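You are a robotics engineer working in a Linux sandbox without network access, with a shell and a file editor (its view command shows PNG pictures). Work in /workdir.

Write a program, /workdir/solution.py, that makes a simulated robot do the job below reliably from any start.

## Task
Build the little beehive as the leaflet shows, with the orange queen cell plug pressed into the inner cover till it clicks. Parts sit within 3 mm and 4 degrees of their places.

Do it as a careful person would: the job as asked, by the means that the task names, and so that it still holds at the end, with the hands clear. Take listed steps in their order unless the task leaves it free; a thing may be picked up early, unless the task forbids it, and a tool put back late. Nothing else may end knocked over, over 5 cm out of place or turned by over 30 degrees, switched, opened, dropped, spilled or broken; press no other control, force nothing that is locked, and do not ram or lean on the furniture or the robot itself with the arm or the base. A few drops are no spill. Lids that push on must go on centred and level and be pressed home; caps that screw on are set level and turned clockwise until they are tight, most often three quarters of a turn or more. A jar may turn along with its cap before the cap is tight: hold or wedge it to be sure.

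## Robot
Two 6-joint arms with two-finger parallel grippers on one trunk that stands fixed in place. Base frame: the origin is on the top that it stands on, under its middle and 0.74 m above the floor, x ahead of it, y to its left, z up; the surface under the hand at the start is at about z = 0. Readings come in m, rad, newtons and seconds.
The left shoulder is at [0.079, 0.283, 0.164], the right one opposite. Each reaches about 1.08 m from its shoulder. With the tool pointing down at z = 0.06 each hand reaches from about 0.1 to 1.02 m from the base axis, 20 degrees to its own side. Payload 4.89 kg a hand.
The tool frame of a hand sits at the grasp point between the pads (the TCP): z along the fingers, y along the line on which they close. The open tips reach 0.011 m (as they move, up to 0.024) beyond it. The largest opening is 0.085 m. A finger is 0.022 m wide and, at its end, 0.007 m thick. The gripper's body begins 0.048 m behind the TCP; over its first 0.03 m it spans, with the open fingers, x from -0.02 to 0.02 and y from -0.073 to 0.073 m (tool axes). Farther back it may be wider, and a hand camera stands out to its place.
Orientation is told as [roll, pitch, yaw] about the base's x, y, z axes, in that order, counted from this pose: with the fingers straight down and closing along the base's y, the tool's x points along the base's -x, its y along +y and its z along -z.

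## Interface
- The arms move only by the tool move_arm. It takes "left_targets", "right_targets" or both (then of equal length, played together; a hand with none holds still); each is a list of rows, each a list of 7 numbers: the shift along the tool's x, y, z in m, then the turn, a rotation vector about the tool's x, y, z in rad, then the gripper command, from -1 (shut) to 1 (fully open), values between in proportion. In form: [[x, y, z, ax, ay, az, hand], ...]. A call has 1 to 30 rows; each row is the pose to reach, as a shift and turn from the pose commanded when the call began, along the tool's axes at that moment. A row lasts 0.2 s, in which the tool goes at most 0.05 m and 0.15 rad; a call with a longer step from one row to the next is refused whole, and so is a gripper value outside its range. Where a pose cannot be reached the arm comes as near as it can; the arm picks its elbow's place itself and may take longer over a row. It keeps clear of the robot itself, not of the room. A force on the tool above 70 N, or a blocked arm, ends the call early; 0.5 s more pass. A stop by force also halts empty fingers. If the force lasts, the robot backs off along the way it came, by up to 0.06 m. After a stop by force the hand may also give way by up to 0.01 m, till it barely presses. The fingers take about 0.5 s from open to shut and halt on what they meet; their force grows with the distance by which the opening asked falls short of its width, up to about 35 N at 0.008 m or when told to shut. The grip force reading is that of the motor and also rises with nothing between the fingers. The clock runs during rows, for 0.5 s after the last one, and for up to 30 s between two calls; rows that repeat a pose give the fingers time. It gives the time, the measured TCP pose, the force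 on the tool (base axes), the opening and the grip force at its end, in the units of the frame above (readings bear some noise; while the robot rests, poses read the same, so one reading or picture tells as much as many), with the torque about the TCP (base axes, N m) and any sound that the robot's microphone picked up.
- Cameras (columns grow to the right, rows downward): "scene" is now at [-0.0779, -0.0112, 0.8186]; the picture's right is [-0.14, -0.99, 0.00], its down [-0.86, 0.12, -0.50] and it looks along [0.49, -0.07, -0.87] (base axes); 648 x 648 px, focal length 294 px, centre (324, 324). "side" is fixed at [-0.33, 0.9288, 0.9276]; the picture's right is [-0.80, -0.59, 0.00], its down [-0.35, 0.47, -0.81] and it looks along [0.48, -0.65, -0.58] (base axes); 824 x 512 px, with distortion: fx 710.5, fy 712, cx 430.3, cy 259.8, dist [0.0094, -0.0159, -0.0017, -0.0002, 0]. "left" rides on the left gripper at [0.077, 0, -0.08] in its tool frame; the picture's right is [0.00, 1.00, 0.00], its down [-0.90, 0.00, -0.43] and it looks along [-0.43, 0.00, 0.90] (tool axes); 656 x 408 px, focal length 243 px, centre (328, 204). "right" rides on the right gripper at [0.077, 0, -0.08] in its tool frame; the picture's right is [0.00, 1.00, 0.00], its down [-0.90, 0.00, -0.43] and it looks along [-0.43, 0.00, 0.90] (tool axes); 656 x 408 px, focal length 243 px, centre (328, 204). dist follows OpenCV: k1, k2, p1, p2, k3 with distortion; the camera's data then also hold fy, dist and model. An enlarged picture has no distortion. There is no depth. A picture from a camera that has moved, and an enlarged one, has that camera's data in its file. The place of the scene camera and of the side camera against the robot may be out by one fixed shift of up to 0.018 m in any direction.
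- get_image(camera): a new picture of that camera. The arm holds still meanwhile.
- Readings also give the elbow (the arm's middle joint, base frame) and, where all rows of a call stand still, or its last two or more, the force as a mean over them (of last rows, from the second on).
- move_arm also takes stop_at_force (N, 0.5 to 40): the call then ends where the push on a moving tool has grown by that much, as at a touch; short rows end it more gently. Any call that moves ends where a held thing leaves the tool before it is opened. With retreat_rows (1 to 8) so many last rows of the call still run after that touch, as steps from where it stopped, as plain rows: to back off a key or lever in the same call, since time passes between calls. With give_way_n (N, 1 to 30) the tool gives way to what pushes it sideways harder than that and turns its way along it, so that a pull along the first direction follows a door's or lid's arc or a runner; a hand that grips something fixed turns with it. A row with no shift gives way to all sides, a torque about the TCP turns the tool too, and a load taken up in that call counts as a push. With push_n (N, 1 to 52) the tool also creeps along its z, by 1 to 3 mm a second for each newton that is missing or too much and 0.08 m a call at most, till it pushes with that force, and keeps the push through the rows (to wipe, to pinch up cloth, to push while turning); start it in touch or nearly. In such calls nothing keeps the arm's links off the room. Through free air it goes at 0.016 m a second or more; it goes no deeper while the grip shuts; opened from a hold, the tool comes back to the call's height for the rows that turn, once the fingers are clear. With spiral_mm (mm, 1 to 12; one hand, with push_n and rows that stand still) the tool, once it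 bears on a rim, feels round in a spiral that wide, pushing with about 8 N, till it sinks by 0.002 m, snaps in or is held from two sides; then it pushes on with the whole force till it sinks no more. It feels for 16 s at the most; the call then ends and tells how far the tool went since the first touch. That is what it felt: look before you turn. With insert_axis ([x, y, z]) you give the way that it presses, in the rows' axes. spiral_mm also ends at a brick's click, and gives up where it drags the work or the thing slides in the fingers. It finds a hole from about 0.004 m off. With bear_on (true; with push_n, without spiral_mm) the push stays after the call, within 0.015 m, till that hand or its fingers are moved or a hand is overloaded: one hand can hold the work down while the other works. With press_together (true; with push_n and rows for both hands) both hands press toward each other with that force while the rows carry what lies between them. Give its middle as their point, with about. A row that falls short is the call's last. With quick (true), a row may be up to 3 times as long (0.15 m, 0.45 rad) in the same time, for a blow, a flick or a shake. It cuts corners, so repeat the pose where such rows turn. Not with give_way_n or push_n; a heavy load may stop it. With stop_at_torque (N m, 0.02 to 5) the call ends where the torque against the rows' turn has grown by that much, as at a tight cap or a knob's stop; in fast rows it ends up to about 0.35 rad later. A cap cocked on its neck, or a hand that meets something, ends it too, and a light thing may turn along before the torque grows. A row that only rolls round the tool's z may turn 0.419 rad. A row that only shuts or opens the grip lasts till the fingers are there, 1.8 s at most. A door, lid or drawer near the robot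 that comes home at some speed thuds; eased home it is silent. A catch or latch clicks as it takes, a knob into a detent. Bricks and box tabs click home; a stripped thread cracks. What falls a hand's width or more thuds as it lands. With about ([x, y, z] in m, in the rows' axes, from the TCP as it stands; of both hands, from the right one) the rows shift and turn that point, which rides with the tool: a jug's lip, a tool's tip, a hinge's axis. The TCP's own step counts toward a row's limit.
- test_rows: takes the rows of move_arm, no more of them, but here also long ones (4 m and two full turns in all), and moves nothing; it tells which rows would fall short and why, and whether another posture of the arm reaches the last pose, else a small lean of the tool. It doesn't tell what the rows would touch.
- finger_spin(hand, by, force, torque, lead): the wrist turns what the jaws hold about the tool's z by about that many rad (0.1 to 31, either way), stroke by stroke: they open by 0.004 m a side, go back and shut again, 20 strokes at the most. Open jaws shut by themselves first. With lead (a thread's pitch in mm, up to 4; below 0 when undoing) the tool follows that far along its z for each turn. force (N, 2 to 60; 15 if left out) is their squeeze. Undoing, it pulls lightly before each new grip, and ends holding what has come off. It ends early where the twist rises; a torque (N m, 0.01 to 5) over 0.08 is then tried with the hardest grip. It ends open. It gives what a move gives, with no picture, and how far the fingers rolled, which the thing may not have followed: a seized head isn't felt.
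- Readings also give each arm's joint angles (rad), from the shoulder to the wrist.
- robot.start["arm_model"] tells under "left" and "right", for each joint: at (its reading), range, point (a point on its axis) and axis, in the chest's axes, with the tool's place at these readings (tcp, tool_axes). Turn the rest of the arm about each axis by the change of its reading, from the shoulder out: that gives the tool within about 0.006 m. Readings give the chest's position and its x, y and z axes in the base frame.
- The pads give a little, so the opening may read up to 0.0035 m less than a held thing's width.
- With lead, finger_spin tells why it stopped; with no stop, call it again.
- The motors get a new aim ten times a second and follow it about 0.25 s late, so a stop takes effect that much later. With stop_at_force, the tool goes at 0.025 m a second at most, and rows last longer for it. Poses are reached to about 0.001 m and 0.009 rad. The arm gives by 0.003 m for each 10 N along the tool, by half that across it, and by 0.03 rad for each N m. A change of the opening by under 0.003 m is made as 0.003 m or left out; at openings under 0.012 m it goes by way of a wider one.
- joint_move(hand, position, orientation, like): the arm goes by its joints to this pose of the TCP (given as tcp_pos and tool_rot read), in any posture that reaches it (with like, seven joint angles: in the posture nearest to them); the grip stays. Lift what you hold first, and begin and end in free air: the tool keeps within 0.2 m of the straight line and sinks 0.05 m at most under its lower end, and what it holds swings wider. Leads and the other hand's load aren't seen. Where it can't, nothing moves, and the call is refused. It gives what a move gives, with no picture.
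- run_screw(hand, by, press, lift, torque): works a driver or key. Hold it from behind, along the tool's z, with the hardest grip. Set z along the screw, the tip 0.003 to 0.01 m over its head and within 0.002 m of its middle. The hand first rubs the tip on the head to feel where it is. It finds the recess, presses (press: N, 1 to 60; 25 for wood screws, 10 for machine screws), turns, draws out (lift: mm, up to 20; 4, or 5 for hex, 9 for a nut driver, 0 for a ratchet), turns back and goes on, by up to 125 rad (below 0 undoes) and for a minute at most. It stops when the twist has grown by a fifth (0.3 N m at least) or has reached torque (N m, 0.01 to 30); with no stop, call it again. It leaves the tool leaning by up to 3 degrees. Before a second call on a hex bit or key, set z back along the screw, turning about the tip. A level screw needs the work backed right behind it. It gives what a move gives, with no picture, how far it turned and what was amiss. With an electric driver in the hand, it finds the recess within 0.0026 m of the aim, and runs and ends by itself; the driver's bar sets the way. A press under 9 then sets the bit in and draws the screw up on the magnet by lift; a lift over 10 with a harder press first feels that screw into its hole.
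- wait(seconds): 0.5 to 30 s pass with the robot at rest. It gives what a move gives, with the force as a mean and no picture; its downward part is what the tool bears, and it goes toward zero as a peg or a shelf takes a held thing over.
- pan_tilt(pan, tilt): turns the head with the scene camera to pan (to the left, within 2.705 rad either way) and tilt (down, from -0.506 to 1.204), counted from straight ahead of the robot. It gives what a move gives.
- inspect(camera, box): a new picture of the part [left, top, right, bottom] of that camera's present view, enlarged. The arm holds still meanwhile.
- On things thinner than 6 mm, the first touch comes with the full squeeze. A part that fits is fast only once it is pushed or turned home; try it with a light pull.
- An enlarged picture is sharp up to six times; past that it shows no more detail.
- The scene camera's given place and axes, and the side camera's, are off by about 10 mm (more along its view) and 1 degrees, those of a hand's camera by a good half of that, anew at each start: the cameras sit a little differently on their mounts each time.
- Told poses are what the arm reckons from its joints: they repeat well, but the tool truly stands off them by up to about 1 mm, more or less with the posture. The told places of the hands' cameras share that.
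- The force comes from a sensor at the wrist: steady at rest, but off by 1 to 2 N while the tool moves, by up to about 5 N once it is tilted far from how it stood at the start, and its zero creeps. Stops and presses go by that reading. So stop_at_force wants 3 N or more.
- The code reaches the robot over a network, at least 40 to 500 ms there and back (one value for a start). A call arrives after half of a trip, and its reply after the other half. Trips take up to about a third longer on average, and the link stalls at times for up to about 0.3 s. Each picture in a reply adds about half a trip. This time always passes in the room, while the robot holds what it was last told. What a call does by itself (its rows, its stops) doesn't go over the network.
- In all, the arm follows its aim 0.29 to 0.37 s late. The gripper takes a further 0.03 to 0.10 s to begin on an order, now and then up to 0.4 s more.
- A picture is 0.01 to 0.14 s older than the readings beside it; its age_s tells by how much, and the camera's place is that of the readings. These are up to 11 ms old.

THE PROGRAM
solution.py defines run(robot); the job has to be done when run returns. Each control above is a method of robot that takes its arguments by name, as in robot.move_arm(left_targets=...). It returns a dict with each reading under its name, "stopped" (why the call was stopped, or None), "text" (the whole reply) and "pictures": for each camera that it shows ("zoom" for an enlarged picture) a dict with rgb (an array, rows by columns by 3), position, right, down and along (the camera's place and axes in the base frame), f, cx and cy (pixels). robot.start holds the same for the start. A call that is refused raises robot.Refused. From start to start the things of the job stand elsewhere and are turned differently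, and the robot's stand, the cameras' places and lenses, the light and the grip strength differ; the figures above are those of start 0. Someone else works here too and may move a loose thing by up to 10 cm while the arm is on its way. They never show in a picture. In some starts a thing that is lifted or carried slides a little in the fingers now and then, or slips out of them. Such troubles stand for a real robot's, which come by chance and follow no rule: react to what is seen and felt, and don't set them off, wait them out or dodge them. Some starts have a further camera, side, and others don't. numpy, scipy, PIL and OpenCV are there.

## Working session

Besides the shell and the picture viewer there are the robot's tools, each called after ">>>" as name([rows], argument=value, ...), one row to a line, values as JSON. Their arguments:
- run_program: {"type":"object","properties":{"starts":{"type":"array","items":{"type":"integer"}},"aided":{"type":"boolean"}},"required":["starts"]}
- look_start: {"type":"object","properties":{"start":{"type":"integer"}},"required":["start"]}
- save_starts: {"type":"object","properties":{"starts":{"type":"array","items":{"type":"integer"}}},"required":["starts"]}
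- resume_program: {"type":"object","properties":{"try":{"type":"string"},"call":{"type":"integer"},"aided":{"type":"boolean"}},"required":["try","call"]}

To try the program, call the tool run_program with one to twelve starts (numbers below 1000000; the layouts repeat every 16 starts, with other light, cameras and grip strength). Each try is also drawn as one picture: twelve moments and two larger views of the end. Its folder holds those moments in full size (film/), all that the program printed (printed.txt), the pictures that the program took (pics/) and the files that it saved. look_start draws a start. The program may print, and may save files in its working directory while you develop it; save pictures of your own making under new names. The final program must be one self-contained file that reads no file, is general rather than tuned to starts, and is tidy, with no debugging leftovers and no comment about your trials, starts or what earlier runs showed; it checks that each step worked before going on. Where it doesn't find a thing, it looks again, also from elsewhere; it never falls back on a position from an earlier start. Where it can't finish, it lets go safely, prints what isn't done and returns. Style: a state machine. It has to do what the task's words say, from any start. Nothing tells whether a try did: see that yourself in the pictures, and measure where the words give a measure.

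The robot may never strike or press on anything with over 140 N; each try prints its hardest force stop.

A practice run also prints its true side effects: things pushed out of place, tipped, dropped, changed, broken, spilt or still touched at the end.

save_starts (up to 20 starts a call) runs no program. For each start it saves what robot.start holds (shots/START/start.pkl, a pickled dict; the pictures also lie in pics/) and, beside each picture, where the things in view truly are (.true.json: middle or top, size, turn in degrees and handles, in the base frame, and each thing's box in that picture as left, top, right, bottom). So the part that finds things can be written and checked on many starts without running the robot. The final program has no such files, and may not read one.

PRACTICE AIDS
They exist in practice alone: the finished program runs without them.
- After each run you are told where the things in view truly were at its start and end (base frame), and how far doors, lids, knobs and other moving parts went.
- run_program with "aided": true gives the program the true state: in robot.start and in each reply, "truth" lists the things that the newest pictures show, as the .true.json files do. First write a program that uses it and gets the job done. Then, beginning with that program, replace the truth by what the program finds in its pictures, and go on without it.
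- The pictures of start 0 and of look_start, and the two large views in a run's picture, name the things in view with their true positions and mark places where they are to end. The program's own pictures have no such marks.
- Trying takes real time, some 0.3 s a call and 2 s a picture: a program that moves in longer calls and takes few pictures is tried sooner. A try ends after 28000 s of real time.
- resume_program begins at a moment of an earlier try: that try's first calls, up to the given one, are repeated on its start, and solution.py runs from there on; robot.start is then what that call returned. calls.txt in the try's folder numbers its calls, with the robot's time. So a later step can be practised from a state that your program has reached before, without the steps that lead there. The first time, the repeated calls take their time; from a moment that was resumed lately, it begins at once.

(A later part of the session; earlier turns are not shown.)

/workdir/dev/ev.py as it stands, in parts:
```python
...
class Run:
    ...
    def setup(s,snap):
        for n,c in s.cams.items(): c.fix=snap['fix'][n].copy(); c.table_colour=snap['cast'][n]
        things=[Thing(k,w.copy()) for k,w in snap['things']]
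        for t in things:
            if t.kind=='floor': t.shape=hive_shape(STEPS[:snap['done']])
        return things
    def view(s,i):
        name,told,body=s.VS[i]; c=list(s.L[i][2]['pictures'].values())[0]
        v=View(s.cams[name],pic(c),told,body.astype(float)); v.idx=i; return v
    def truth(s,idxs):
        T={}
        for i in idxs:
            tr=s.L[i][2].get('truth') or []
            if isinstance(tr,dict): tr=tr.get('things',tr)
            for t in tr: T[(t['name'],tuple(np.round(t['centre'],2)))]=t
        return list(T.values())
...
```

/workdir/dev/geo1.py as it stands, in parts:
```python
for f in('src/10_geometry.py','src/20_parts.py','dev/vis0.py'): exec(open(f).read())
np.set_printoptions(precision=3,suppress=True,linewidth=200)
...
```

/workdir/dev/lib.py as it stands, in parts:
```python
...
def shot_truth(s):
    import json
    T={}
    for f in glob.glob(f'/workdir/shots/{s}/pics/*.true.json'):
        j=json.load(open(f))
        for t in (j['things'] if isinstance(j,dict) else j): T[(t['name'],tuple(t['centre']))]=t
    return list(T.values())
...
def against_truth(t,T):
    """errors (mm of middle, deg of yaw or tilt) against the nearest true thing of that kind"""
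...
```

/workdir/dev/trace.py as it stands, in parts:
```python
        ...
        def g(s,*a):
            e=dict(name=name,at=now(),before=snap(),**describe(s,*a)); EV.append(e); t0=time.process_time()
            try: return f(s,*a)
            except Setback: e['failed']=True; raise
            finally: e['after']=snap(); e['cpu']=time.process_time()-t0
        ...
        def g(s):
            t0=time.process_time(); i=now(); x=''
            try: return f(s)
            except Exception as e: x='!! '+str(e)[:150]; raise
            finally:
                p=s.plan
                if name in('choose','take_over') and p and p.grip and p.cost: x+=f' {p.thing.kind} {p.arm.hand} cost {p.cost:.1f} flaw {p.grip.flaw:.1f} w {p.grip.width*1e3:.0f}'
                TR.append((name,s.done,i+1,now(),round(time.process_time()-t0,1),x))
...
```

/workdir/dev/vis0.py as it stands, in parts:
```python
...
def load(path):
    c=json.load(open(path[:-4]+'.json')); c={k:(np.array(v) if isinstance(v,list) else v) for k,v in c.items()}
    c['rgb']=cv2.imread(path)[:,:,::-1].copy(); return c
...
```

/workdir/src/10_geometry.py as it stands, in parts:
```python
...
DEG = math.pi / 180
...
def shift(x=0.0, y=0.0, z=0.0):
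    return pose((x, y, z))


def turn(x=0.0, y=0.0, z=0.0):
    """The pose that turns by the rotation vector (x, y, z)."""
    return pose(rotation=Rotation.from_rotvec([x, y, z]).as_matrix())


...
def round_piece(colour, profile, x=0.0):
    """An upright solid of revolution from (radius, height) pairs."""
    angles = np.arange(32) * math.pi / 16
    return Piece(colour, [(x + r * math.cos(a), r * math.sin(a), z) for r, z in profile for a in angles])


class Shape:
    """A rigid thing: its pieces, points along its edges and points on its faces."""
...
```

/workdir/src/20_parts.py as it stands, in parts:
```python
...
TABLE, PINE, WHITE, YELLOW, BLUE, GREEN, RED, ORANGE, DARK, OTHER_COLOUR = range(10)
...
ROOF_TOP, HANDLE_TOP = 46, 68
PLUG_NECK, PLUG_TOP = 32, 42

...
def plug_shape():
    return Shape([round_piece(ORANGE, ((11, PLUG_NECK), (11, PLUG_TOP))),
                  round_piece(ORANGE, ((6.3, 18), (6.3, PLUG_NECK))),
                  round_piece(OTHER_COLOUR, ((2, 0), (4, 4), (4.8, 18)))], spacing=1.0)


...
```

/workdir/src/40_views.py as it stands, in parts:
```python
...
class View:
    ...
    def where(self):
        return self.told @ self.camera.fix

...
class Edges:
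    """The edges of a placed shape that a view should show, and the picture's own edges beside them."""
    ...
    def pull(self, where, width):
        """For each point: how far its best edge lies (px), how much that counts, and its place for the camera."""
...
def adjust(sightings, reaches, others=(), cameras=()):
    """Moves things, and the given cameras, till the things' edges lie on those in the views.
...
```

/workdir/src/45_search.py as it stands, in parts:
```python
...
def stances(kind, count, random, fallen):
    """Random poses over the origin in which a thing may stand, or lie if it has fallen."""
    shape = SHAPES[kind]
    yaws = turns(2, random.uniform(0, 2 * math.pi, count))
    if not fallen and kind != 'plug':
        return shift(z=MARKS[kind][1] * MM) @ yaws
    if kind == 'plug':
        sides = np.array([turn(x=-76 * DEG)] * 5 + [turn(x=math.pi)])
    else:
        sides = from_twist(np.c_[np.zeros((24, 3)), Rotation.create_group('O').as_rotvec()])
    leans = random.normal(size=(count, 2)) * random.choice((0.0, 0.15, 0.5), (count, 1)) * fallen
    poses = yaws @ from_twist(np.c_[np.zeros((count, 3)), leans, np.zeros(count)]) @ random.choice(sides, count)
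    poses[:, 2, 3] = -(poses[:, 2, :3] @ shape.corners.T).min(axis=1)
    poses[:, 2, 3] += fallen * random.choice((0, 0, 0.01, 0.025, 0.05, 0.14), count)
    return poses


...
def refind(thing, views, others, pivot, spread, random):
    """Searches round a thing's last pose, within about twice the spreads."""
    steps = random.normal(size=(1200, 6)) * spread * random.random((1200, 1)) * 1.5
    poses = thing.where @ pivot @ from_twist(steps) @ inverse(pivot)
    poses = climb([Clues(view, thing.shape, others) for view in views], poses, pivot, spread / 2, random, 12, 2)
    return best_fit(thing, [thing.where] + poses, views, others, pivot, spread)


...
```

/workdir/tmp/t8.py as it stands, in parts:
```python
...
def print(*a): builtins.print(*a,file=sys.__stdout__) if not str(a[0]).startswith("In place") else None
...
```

View /workdir/tmp/a.png

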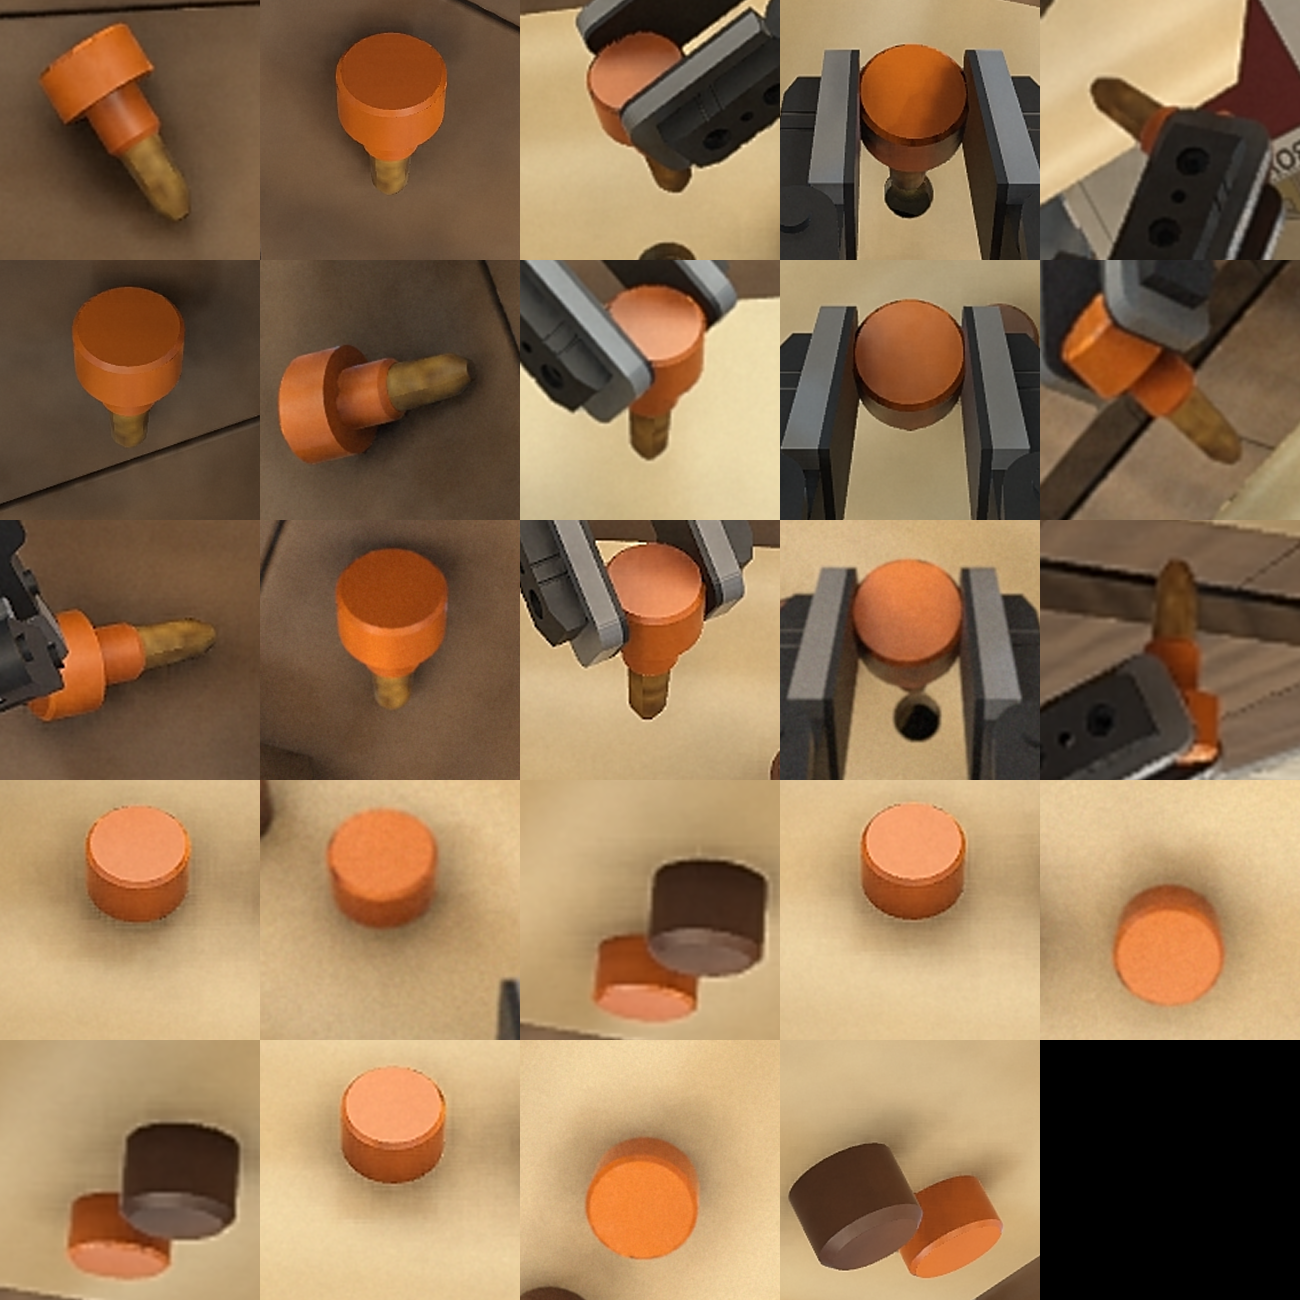

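```bash
cd /workdir; export OMP_NUM_THREADS=1; python dev/logshow.py runs/011_start3 317 347 "queen cell plug" | grep -v inspect | cut -c1-250; cat dev/logshow.py; cat > tmp/p3.py <<'EOF'
exec(open('/workdir/dev/evshow.py').read().split("\nif __name__")[0])
def shape(p):
    neck,ch,rs,zs,chs,rc,zt,rt=p
    return Shape([round_piece(ORANGE,((11,neck),(11,42-ch),(11-ch,42))),round_piece(ORANGE,((rs-chs,zs),(rs,zs+chs*2),(rs,neck))),round_piece(OTHER_COLOUR,((rt,0),(rc,zt),(rc,zs)))],spacing=1.0)
S=[]
for run,js in (('011_start4',[47,54]),('011_start10',[47,48]),('011_start3',[50,51])):
    r=Run('runs/'+run)
    for j in js:
        e=r.EV[j]; A=r.setup(e['after']); t=A[e['k']]; S.append((r,j,t,[r.view(i) for i in e['views']],[o for o in A if o is not t],e))
def score(p,show=False):
    sh=shape(p); tot=0; ims=[]
    for r,j,t,V,O,e in S:
        r.setup(e['after'])
        t.shape=sh
        if show:
            rnd=np.random.default_rng(0); t.where=refind(t,V,O,shift(z=.03),np.array([.003,.003,.003,.2,.2,.001]),rnd)[0].where
        adjust([(t,V,shift(z=.03),np.array([.003,.003,.003,.2,.2,.001]))],(0.001,),O)
        for v in V:
            E=Edges(v,sh,t.where,O,0.002); m,w,_=E.pull(t.where,max(1.0,0.0003/E.pixel_size)); tot+=(w@E.lengths)/E.lengths.sum()
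        if show: print(j,against_truth(t,r.truth(e['views'])))
    return tot
p=np.array([30,1,6,18,.6,4,4,2.]); score(p,True); best=score(p); print(best)
for it in range(2):
    for k in range(8):
        for d in (0.4,-0.4):
            while True:
                q=p.copy(); q[k]+=d*(2 if k==6 else 0.5 if k in(1,2,4,5) else 1)
                if q.min()<0.05: break
                s=score(q)
                if s>best: best,p=s,q
                else: break
    print(p,best)
score(p,True)
EOF
python tmp/p3.py
```

```text
317 wait {'seconds': 0.5} | [([0.44, 0.032, 0.195], 30.0, 1)]
321 move_arm left t=594.4 n=1 [0.4547, 0.0405, 0.217] rot[-0.024, 1.068, 0.49] F[-0.3, -0.5, 0.0] w0.0221 ff42.7   | [([0.441, 0.033, 0.194], 30.0, 0)]
322 move_arm left t=599.0 n=18 [0.4542, 0.0393, 0.1679] rot[-0.051, 1.063, 0.461] F[0.6, -0.4, -0.1] w0.0221 ff42.9 stopped in row 18 (left hand): the force on the to  | [([0.44, 0.032, 0.145], 29.0, 1)]
323 move_arm left t=600.5 n=2 [0.4542, 0.0393, 0.1679] rot[-0.049, 1.063, 0.461] F[0.3, -0.3, -0.9] w0.0343 ff0.0   | [([0.441, 0.034, 0.134], 36.0, 0)]
324 move_arm left t=602.5 n=6 [0.5067, 0.0696, 0.2015] rot[-0.049, 1.063, 0.461] F[-0.2, -0.9, -0.7] w0.0343 ff0.0   | [([0.441, 0.034, 0.134], 36.0, 0)]
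325 wait {'seconds': 0.5} | [([0.441, 0.034, 0.134], 36.0, 0)]
329 move_arm left t=609.4 n=14 [0.4414, 0.0313, 0.2264] rot[-0.002, 0.004, -0.002] F[0.3, 0.2, -0.2] w0.0 ff31.1   | [([0.441, 0.034, 0.134], 36.0, 0)]
330 move_arm left t=611.1 n=4 [0.4406, 0.0321, 0.187] rot[-0.002, 0.004, -0.002] F[0.4, -0.6, 0.4] w0.0 ff30.6   | [([0.441, 0.034, 0.134], 36.0, 0)]
331 move_arm left t=613.5 n=13 [0.4412, 0.0315, 0.1793] rot[-0.002, 0.004, -0.002] F[0.4, -0.5, 1.3] w0.0 ff33.3 stopped in row 8 (left hand): the force on the too  | [([0.441, 0.033, 0.134], 36.0, 0)]
332 move_arm left t=614.6 n=1 [0.4403, 0.0326, 0.1851] rot[-0.002, -0.006, -0.01] F[-0.4, -0.3, -0.3] w0.0 ff31.0   | [([0.44, 0.034, 0.134], 36.0, 0)]
333 move_arm left t=617.4 n=12 [0.4405, 0.0321, 0.1783] rot[0.007, 0.004, 0.0] F[0.5, -0.3, 1.5] w0.0 ff31.3 stopped in row 10 (left hand): the force on the to snap | [([0.441, 0.033, 0.133], 37.0, 0)]
334 move_arm left t=618.5 n=1 [0.4404, 0.032, 0.1835] rot[0.007, 0.004, 0.0] F[0.3, -0.3, -0.3] w0.0 ff30.6   | [([0.441, 0.033, 0.133], 37.0, 0)]
335 move_arm left t=619.7 n=2 [0.44, 0.0321, 0.2471] rot[-0.004, 0.0, -0.011] F[0.6, -0.3, -0.4] w0.0 ff30.9   | [([0.441, 0.033, 0.133], 37.0, 0)]
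336 move_arm left t=621.6 n=2 [0.44, 0.032, 0.2469] rot[-0.002, 0.0, -0.011] F[0.2, -0.4, -0.4] w0.0851 ff0.0   | [([0.441, 0.033, 0.133], 37.0, 0)]
337 wait {'seconds': 0.5} | [([0.441, 0.033, 0.133], 37.0, 0)]
341 move_arm right t=630.1 n=10 [0.3876, -0.2036, 0.2665] rot[0.545, -0.656, 0.588] F[1.2, 0.0, 0.0] w0.0851 ff0.1   | [([0.441, 0.033, 0.133], 37.0, 0)]
342 move_arm left t=632.7 n=9 [0.4485, 0.0318, 0.2366] rot[-0.061, 0.056, -1.035] F[-0.5, -0.1, 0.5] w0.0396 ff0.0   | [([0.441, 0.033, 0.133], 37.0, 0)]
343 wait {'seconds': 0.5} | [([0.441, 0.033, 0.133], 37.0, 0)]
347 move_arm left t=639.7 n=13 [0.2469, -0.0378, 0.3038] rot[0.211, -0.672, -0.131] F[0.7, 0.3, -0.9] w0.0851 ff0.2   | [([0.441, 0.033, 0.133], 37.0, 0)]
import pickle,sys,numpy as np
L=pickle.load(open(sys.argv[1]+'/log.pkl','rb')); a,b=int(sys.argv[2]),int(sys.argv[3]); name=sys.argv[4] if len(sys.argv)>4 else None
for i,(n,kw,r) in enumerate(L):
    if not a<=i<=b: continue
    h='left' if 'left_targets' in kw else 'right' if 'right_targets' in kw else kw.get('hand')
    s=f'{i} {n} '
    if h and 'refused' not in r: s+=f"{h} t={r['time_s']} n={len(kw.get(h+'_targets',[]))} {r[h+'_tcp_pos']} rot{r[h+'_tool_rot']} F{r[h+'_contact_force']} w{r[h+'_width']} ff{r[h+'_finger_force']} {(r['stopped'] or '')[:50]} {r.get('heard','')}"
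    else: s+=str({k:v for k,v in kw.items() if 'targets' not in k})+r.get('refused','')
    if name: s+=' | '+str([(t['centre'],t['yaw'],t['tilt']) for t in r.get('truth',[]) if name in t['name']])
    print(s)
47 [-0.43  0.06  0.55  0.    0.13]
54 [-0.03  0.65  0.1   5.91 -0.61]
47 [ 0.37 -0.37  0.06  0.    0.19]
48 [ 0.62 -0.27 -0.09 -3.09  0.43]
50 [-0.55 -0.06  0.46  0.   -0.22]
51 [ 0.19  0.08  0.18 -0.15  0.54]
8.982379352353995
[30.   1.   6.  18.4  0.4  4.2  4.   1.2] 9.192082386103035
[29.6  1.   6.  18.4  0.4  4.2  4.   1.6] 9.22007536195332
47 [-0.37  0.12  0.64  0.    0.25]
54 [-0.16  0.59  0.2   5.91 -0.68]
47 [ 0.26 -0.33  0.21  0.    0.29]
48 [ 0.56 -0.29 -0.08 -3.07  0.23]
50 [-0.55 -0.07  0.46  0.   -0.24]
51 [ 0.17  0.06  0.14 -0.15  0.4 ]
```

```bash
cd /workdir; export OMP_NUM_THREADS=1; python - <<'EOF'
import re
def sub(f,a,b,n=1):
    s=open(f).read(); assert s.count(a)>=1,(f,a); open(f,'w').write(s.replace(a,b) if n==0 else s.replace(a,b,n))
sub('src/20_parts.py','PLUG_NECK, PLUG_TOP = 32, 42','PLUG_NECK, PLUG_TOP = 30, 42')
sub('src/20_parts.py','''    return Shape([round_piece(ORANGE, ((11, PLUG_NECK), (11, PLUG_TOP))),
                  round_piece(ORANGE, ((6.3, 18), (6.3, PLUG_NECK))),
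                  round_piece(OTHER_COLOUR, ((2, 0), (4, 4), (4.8, 18)))], spacing=1.0)''','''    return Shape([round_piece(ORANGE, ((11, PLUG_NECK), (11, PLUG_TOP - 1), (10, PLUG_TOP))),
                  round_piece(ORANGE, ((5.5, 18), (6, 19), (6, PLUG_NECK))),
                  round_piece(OTHER_COLOUR, ((1.5, 0), (4.2, 4), (4.2, 18)))], spacing=1.0)''')
sub('src/45_search.py','turn(x=-76 * DEG)','turn(x=-75 * DEG)')
EOF
cat > dev/sub.py <<'EOF'
def sub(f,a,b,n=1):
    f='/workdir/src/'+f if not f.startswith('/') else f
    import glob
    f=glob.glob(f+'*')[0]
    s=open(f).read(); assert s.count(a)>=1,(f,a); assert n==0 or s.count(a)==1,('many',f,a); open(f,'w').write(s.replace(a,b))
EOF
python - <<'EOF'
import pickle
L=pickle.load(open('/workdir/runs/011_start3/log.pkl','rb')); m=L[0][2]['arm_model']
for h in m:
    if h in('left','right'):
        print(h,[ (j['range']) for j in m[h]['joints']] if 'joints' in m[h] else m[h])
print(L[322][2]['text'][:900]); print(L[333][2]['text'][:1200])
EOF
python - <<'EOF'
exec(open('/workdir/dev/lib.py').read())
for s in range(16):
    T=shot_truth(s); g={t['name']:t for t in T}
    f=g.get('hive floor'); p=g.get('queen cell plug'); c=g.get('cell block'); fe=g.get('fondant feeder')
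    print(s,'hive',f['centre'][:2],f['yaw'],'plug',p and (p['centre'],p['yaw'],p['tilt']),'block',c and c['centre'][:2],'feeder',fe and (fe['centre'][:2],fe['yaw']))
EOF
```

```text
left {'at': [-0.10891, -0.24836, 0.0, 1.97624, 1.72805, 1.5708, -0.10873], 'range': [[-2.96706, 2.96706], [-1.65806, 1.95477], [0.0, 0.0], [0.03491, 2.86234], [-1.15192, 4.76475], [-2.96706, 2.96706], [-3.05433, 3.05433]], 'point': [[0.06, 0.42, 0.0], [0.075, 0.2828, 0.0], [0.075, 0.2828, 0.0], [-0.0431, 0.4017, 0.412], [0.3418, 0.4438, 0.3507], [0.3556, 0.3175, 0.3507], [0.455, 0.3284, 0.2507]], 'axis': [[0.0, 0.0, -1.0], [-0.1087, 0.9941, 0.0], [0.0, 0.0, 0.0], [-0.1087, 0.9941, 0.0], [0.1087, -0.9941, 0.0], [0.9941, 0.1087, 0.0002], [-0.0002, -0.0001, 1.0]], 'slides': [False, False, False, False, False, False, False], 'tcp': [0.455, 0.3284, 0.1087], 'tool_axes': [[-1.0, -0.0002, -0.0002], [-0.0002, 1.0, 0.0001], [0.0002, 0.0001, -1.0]]}
right {'at': [0.2248, 0.07697, 0.0, 1.70554, 1.78233, 1.57045, 0.22462], 'range': [[-2.96706, 2.96706], [-1.65806, 1.95477], [0.0, 0.0], [0.03491, 2.86234], [-1.15192, 4.76475], [-2.96706, 2.96706], [-3.05433, 3.05433]], 'point': [[0.06, -0.42, 0.0], [0.0292, -0.2855, 0.0], [0.0292, -0.2855, 0.0], [0.0903, -0.4059, 0.4238], [0.4639, -0.3204, 0.3414], [0.4356, -0.1966, 0.3414], [0.533, -0.1743, 0.2414]], 'axis': [[0.0, 0.0, 1.0], [-0.223, 0.9748, 0.0], [0.0, 0.0, 0.0], [-0.223, 0.9748, 0.0], [0.223, -0.9748, 0.0], [-0.9748, -0.223, 0.0002], [-0.0003, 0.0003, -1.0]], 'slides': [False, False, False, False, False, False, False], 'tcp': [0.533, -0.1743, 0.0993], 'tool_axes': [[-1.0, -0.0002, 0.0003], [-0.0002, 1.0, 0.0003], [-0.0003, 0.0003, -1.0]]}
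time_s: 599.0
left_tcp_pos: [0.4542, 0.0393, 0.1679]
left_tool_rot: [-0.051, 1.063, 0.461]
left_contact_force: [0.6, -0.4, -0.1]
left_ft_torque: [-0.11, 0.05, 0.0]
left_width: 0.0221
left_finger_force: 42.9
left_joint angles: [0.234, 0.522, 0.0, 1.492, 1.091, 0.93, 0.398]
left_elbow: [0.2639, 0.364, 0.5329]
right_tcp_pos: [0.4859, -0.1717, 0.2583]
right_tool_rot: [-0.087, -0.782, 1.969]
right_contact_force: [-1.4, 0.6, 1.4]
right_ft_torque: [-0.23, -0.23, -0.12]
right_width: 0.0851
right_finger_force: 0.0
right_joint angles: [-0.108, -0.012, 0.0, 1.906, 1.538, 0.855, -2.175]
right_elbow: [0.0561, -0.4119, 0.589]
left joints allow a turn about the tool's z of: [3.316, -2.618]
chest position: [0.0001, -0.0002, 0.1639]
chest axes: [[1.0, 0.0, 0.0], [0.0, 1.0, 0.0], [0.0, 0.0, 1.0]]
head pan, tilt: [0.037, 1.121]
stopped in row 18 (left hand): the force on the tool changed by as much as was 
time_s: 617.4
left_tcp_pos: [0.4405, 0.0321, 0.1783]
left_tool_rot: [0.007, 0.004, 0.0]
left_contact_force: [0.5, -0.3, 1.5]
left_ft_torque: [0.0, 0.04, 0.0]
left_width: 0.0
left_finger_force: 31.3
left_joint angles: [0.548, 0.169, 0.0, 1.827, 1.991, 1.574, 0.546]
left_elbow: [0.1171, 0.377, 0.5829]
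right_tcp_pos: [0.4859, -0.1717, 0.2583]
right_tool_rot: [-0.087, -0.782, 1.969]
right_contact_force: [-1.2, 0.7, 1.4]
right_ft_torque: [-0.23, -0.21, -0.1]
right_width: 0.0851
right_finger_force: 0.1
right_joint angles: [-0.108, -0.012, 0.0, 1.906, 1.538, 0.855, -2.175]
right_elbow: [0.0559, -0.4129, 0.589]
left joints allow a turn about the tool's z of: [3.491, -2.443]
chest position: [0.0001, -0.0002, 0.1639]
chest axes: [[1.0, 0.0, 0.0], [0.0, 1.0, 0.0], [0.0, 0.0, 1.0]]
head pan, tilt: [0.037, 1.121]
heard: snap
stopped in row 10 (left hand): the force on the tool changed by as much as was asked; the commanded pose now lies on the row's line, as far along as the tool got
0 hive [0.403, 0.01] 85.0 plug ([0.559, -0.102, 0.008], -126.0, 76) block [0.226, -0.03] feeder ([0.264, -0.376], -128.0)
1 hive [0.418, 0.192] -106.0 plug ([0.111, 0.175, 0.008], -99.0, 75) block [0.226, 0.17] feeder ([0.395, -0.224], 29.0)
2 hive [0.389, 0.011] -84.0 plug ([0.223, 0.108, 0.008], 127.0, 76) block None feeder ([0.197, -0.42], 167.0)
3 hive [0.425, -0.006] -90.0 plug ([0.251, 0.038, 0.008], -68.0, 75) block None feeder ([0.401, -0.334], 20.0)
4 hive [0.406, 0.01] -85.0 plug ([0.189, 0.083, 0.008], -149.0, 75) block [0.226, -0.03] feeder ([0.285, -0.445], -167.0)
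5 hive [0.401, 0.017] 97.0 plug ([0.117, 0.059, 0.008], 30.0, 75) block None feeder ([0.349, -0.402], -64.0)
6 hive [0.444, -0.094] 115.0 plug ([0.165, -0.252, 0.008], -110.0, 75) block None feeder ([0.314, -0.519], 61.0)
7 hive [0.438, -0.132] -92.0 plug ([0.229, -0.209, 0.008], 157.0, 75) block [0.226, -0.13] feeder ([0.178, -0.535], -18.0)
8 hive [0.421, -0.133] -91.0 plug ([0.288, -0.294, 0.008], 103.0, 75) block None feeder ([0.128, -0.563], -106.0)
9 hive [0.414, -0.035] -178.0 plug ([0.136, 0.018, 0.008], -174.0, 75) block [0.226, -0.03] feeder ([0.253, -0.416], 106.0)
10 hive [0.403, -0.132] 173.0 plug ([0.192, -0.192, 0.008], -26.0, 75) block None feeder ([0.333, -0.533], -42.0)
11 hive [0.426, -0.196] -78.0 plug ([0.243, -0.321, 0.008], 92.0, 75) block None feeder ([0.2, -0.634], -101.0)
12 hive [0.371, -0.127] -81.0 plug ([0.053, -0.199, 0.008], -95.0, 75) block None feeder ([0.175, -0.566], 115.0)
13 hive [0.42, 0.015] -101.0 plug ([0.15, -0.301, 0.008], -110.0, 75) block [0.176, -0.03] feeder ([0.247, -0.437], -166.0)
14 hive [0.45, -0.002] -162.0 plug ([0.149, -0.2, 0.008], -173.0, 76) block [0.226, -0.03] feeder ([0.279, -0.493], -12.0)
15 hive [0.457, -0.106] 104.0 plug ([0.119, -0.201, 0.008], -101.0, 75) block None feeder ([0.204, -0.57], 61.0)
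```

```bash
cd /workdir; export OMP_NUM_THREADS=1; cat dev/fake.py; python - <<'EOF'
exec(open('/workdir/dev/ev.py').read().split("if __name__")[0])
for s in (3,4,10):
    r=Run(f'runs/011_start{s}'); e=[e for e in r.EV if e['name']=='_take_stock'][0]; A=r.setup(e['after']); p=[t for t in A if t.kind=='plug'][0]
    T=[t for t in r.truth(e['views']) if 'plug' in t['name']][0]
    print(s,T['yaw'],math.atan2(p.where[1,2],p.where[0,2])/DEG)
EOF
```

```text
exec(open('/workdir/dev/lib.py').read())
class Fake:
    class Refused(Exception): pass
    def __init__(s,d):
        s.start=d; s.r={k:v for k,v in d.items() if k!='pictures'}; s.T={h:links(h,np.delete(d[h+'_joint angles'],2))[-1][0] for h in SIDES}; s.t=0; s.calls=0; s.job=None; s.worst={}; s.state=''
        for h in SIDES: s.put(h)
    def put(s,h):
        T=s.T[h]; q=joints_for(h,T)[0]; assert np.isfinite(q).all(),('no ik',h,s.state)
        s.r[h+'_tcp_pos']=list(T[:3,3]); s.r[h+'_tool_rot']=list(Rotation.from_matrix((T@FINGERS_DOWN)[:3,:3]).as_euler('xyz')); s.r[h+'_joint angles']=list(np.insert(q,2,0))
    def wait(s,seconds): s.t+=seconds; s.calls+=1; return dict(s.r,stopped=None)
    def move_arm(s,left_targets=None,right_targets=None,stop_at_force=None):
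        h='left' if left_targets else 'right'; rows=np.array(left_targets or right_targets); assert 1<=len(rows)<=30
        d=np.diff(np.vstack([np.zeros(6),rows[:,:6]]),axis=0)
        assert np.linalg.norm(d[:,:3],axis=1).max()<.05 and np.linalg.norm(d[:,3:],axis=1).max()<.15,('step',np.linalg.norm(d[:,3:],axis=1).max())
        Ts=s.T[h]@from_twist(rows[:,:6]); arm=s.job.arms[h]; stopped=None; w=(rows[-1,6]+1)*.0425
        if s.state=='lower':
            z=(Ts@arm.hold)[:,2,3]-s.job.seat[2,3]
            if z.min()<0: Ts=np.array([*Ts[z>0],s.job.seat@inverse(arm.hold)]); stopped='as much as was asked'
        if s.state=='press' and stop_at_force:
            Ts=Ts[:6]; stopped='as much as was asked'; s.job.plan.thing.where=s.job.seats[0]
        q=joints_for(h,Ts); assert np.isfinite(q).all(),('no ik on way',s.state)
        ww=max(w,arm.grip.width if arm.load else 0)
        if w==0 and s.state=='grasp': ww=s.job.plan.grip.width
        sl=s.job.room.slack(h,q,ww,None,[arm.load,s.job.plan.thing if s.job.plan and s.state in('grasp','release','press') else None],arm.other.balls).min(0)
        s.worst[s.state]=np.minimum(s.worst.get(s.state,1),sl)
        s.T[h]=Ts[-1]; s.put(h); s.r[h+'_width']=ww; s.t+=.5+.2*len(Ts); s.calls+=1
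        return dict(s.r,stopped=stopped,heard='snap' if s.state=='press' and stopped else None)
def layout(n,rng):
    T=shot_truth(n); things=true_things(T,20)
    things=[t for t in things if t.kind!='leaflet']+[t for t in true_things(T,90) if t.kind=='leaflet']
    for t in T:
        if t['name']=='queen cell plug':
            things.append(Thing('plug',shift(*t['centre'][:2],0.0075)@turn(z=rng.uniform(0,6.28))@turn(x=-76*DEG)@shift(z=-.021))); things[-1].where[2,3]-=things[-1].bottom
    return things
def fake_run(n,edit=None,verbose=False,seed=0,first=0):
    d=pickle.load(open(f'/workdir/shots/{n}/start.pkl','rb')); F=Fake(d); job=F.job=Job(F); rng=np.random.default_rng(seed); things=layout(n,rng)
    S=job.surveyor; S.hive=[t for t in things if t.kind=='floor'][0]; y=S.hive.middle[1]
    for st in STEPS[:first]: things.remove([t for t in things if t.kind==st.kind][0])
    job.done=first; S.hive.shape=hive_shape(STEPS[:first])
    job.eyes.take=lambda cam,*a,**k: job.eyes.view(cam)
    def bearings():
        job.room.things=[t for t in things if t.kind in('floor','leaflet')]; job.room.level=.15
        job.room.least_pan={h:min(a.joints[0],.1)-.005 for h,a in job.arms.items()}; job.room.side_walls=(min(y-.66,-.5),max(y+.66,.5))
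        for a in job.arms.values(): assert a.rest()
        vs=[]
        if not edit:
          for a in job.arms.values(): vs+=S._calibrate_hand(a,None)
        job.room.things=things; S._add_racks()
        if edit: edit(job,rng)
        return vs
    globals()['calibrate']=lambda *a:5
    S.get_bearings=bearings; S._take_stock=lambda *a:[]; S.locate_hive=lambda v:None; S.measure=lambda *a:None
    log=[]
    for name in('get_bearings','choose','reach','grasp','lift','carry','offer','take_over','align','lower','release','press','check','recover','finish'):
        def wrapd(f=getattr(job,name),name=name):
            F.state=name; t0=time.process_time(); s0=F.t
            try: return f()
            finally:
                x=''
                if name in('choose','take_over') and job.plan and job.plan.grip and job.done<11 and job.plan.thing.kind==job.step.kind and (not log or log[-1][0]!='check'):
                    p=job.plan; x=f'{p.thing.kind[:5]}:{p.arm.hand[0]} c{p.cost:.1f} f{p.grip.flaw:.1f}'
                log.append((name,time.process_time()-t0,F.t-s0,x))
                if verbose: print(log[-1])
        setattr(job,name,wrapd)
    import io,contextlib
    out=io.StringIO()
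    with contextlib.redirect_stdout(sys.stdout if verbose else out): job.run()
    cpu=collections.Counter()
    for l in log: cpu[l[0]]+=l[1]
    print(n,'done',job.done,'sim %.0f'%F.t,'calls',F.calls,'cpu',{k:round(v) for k,v in cpu.items() if v>1.5},[l for l in out.getvalue().split('\n') if 'Setback' in l][:2])
    print('   ',' | '.join(l[3] for l in log if l[3])[:400])
    print('   ',{k:(v*1e3).round().astype(int).tolist() for k,v in F.worst.items() if (v<(-.002,-.002,0,.005)).any()})
    return job,F
if __name__=='__main__':
    for n in sys.argv[1:]:
        if n!='v': fake_run(int(n),verbose='v' in sys.argv)
3 -68.0 112.64412885483749
4 -149.0 30.021157427556876
10 -26.0 154.62235277080518
```

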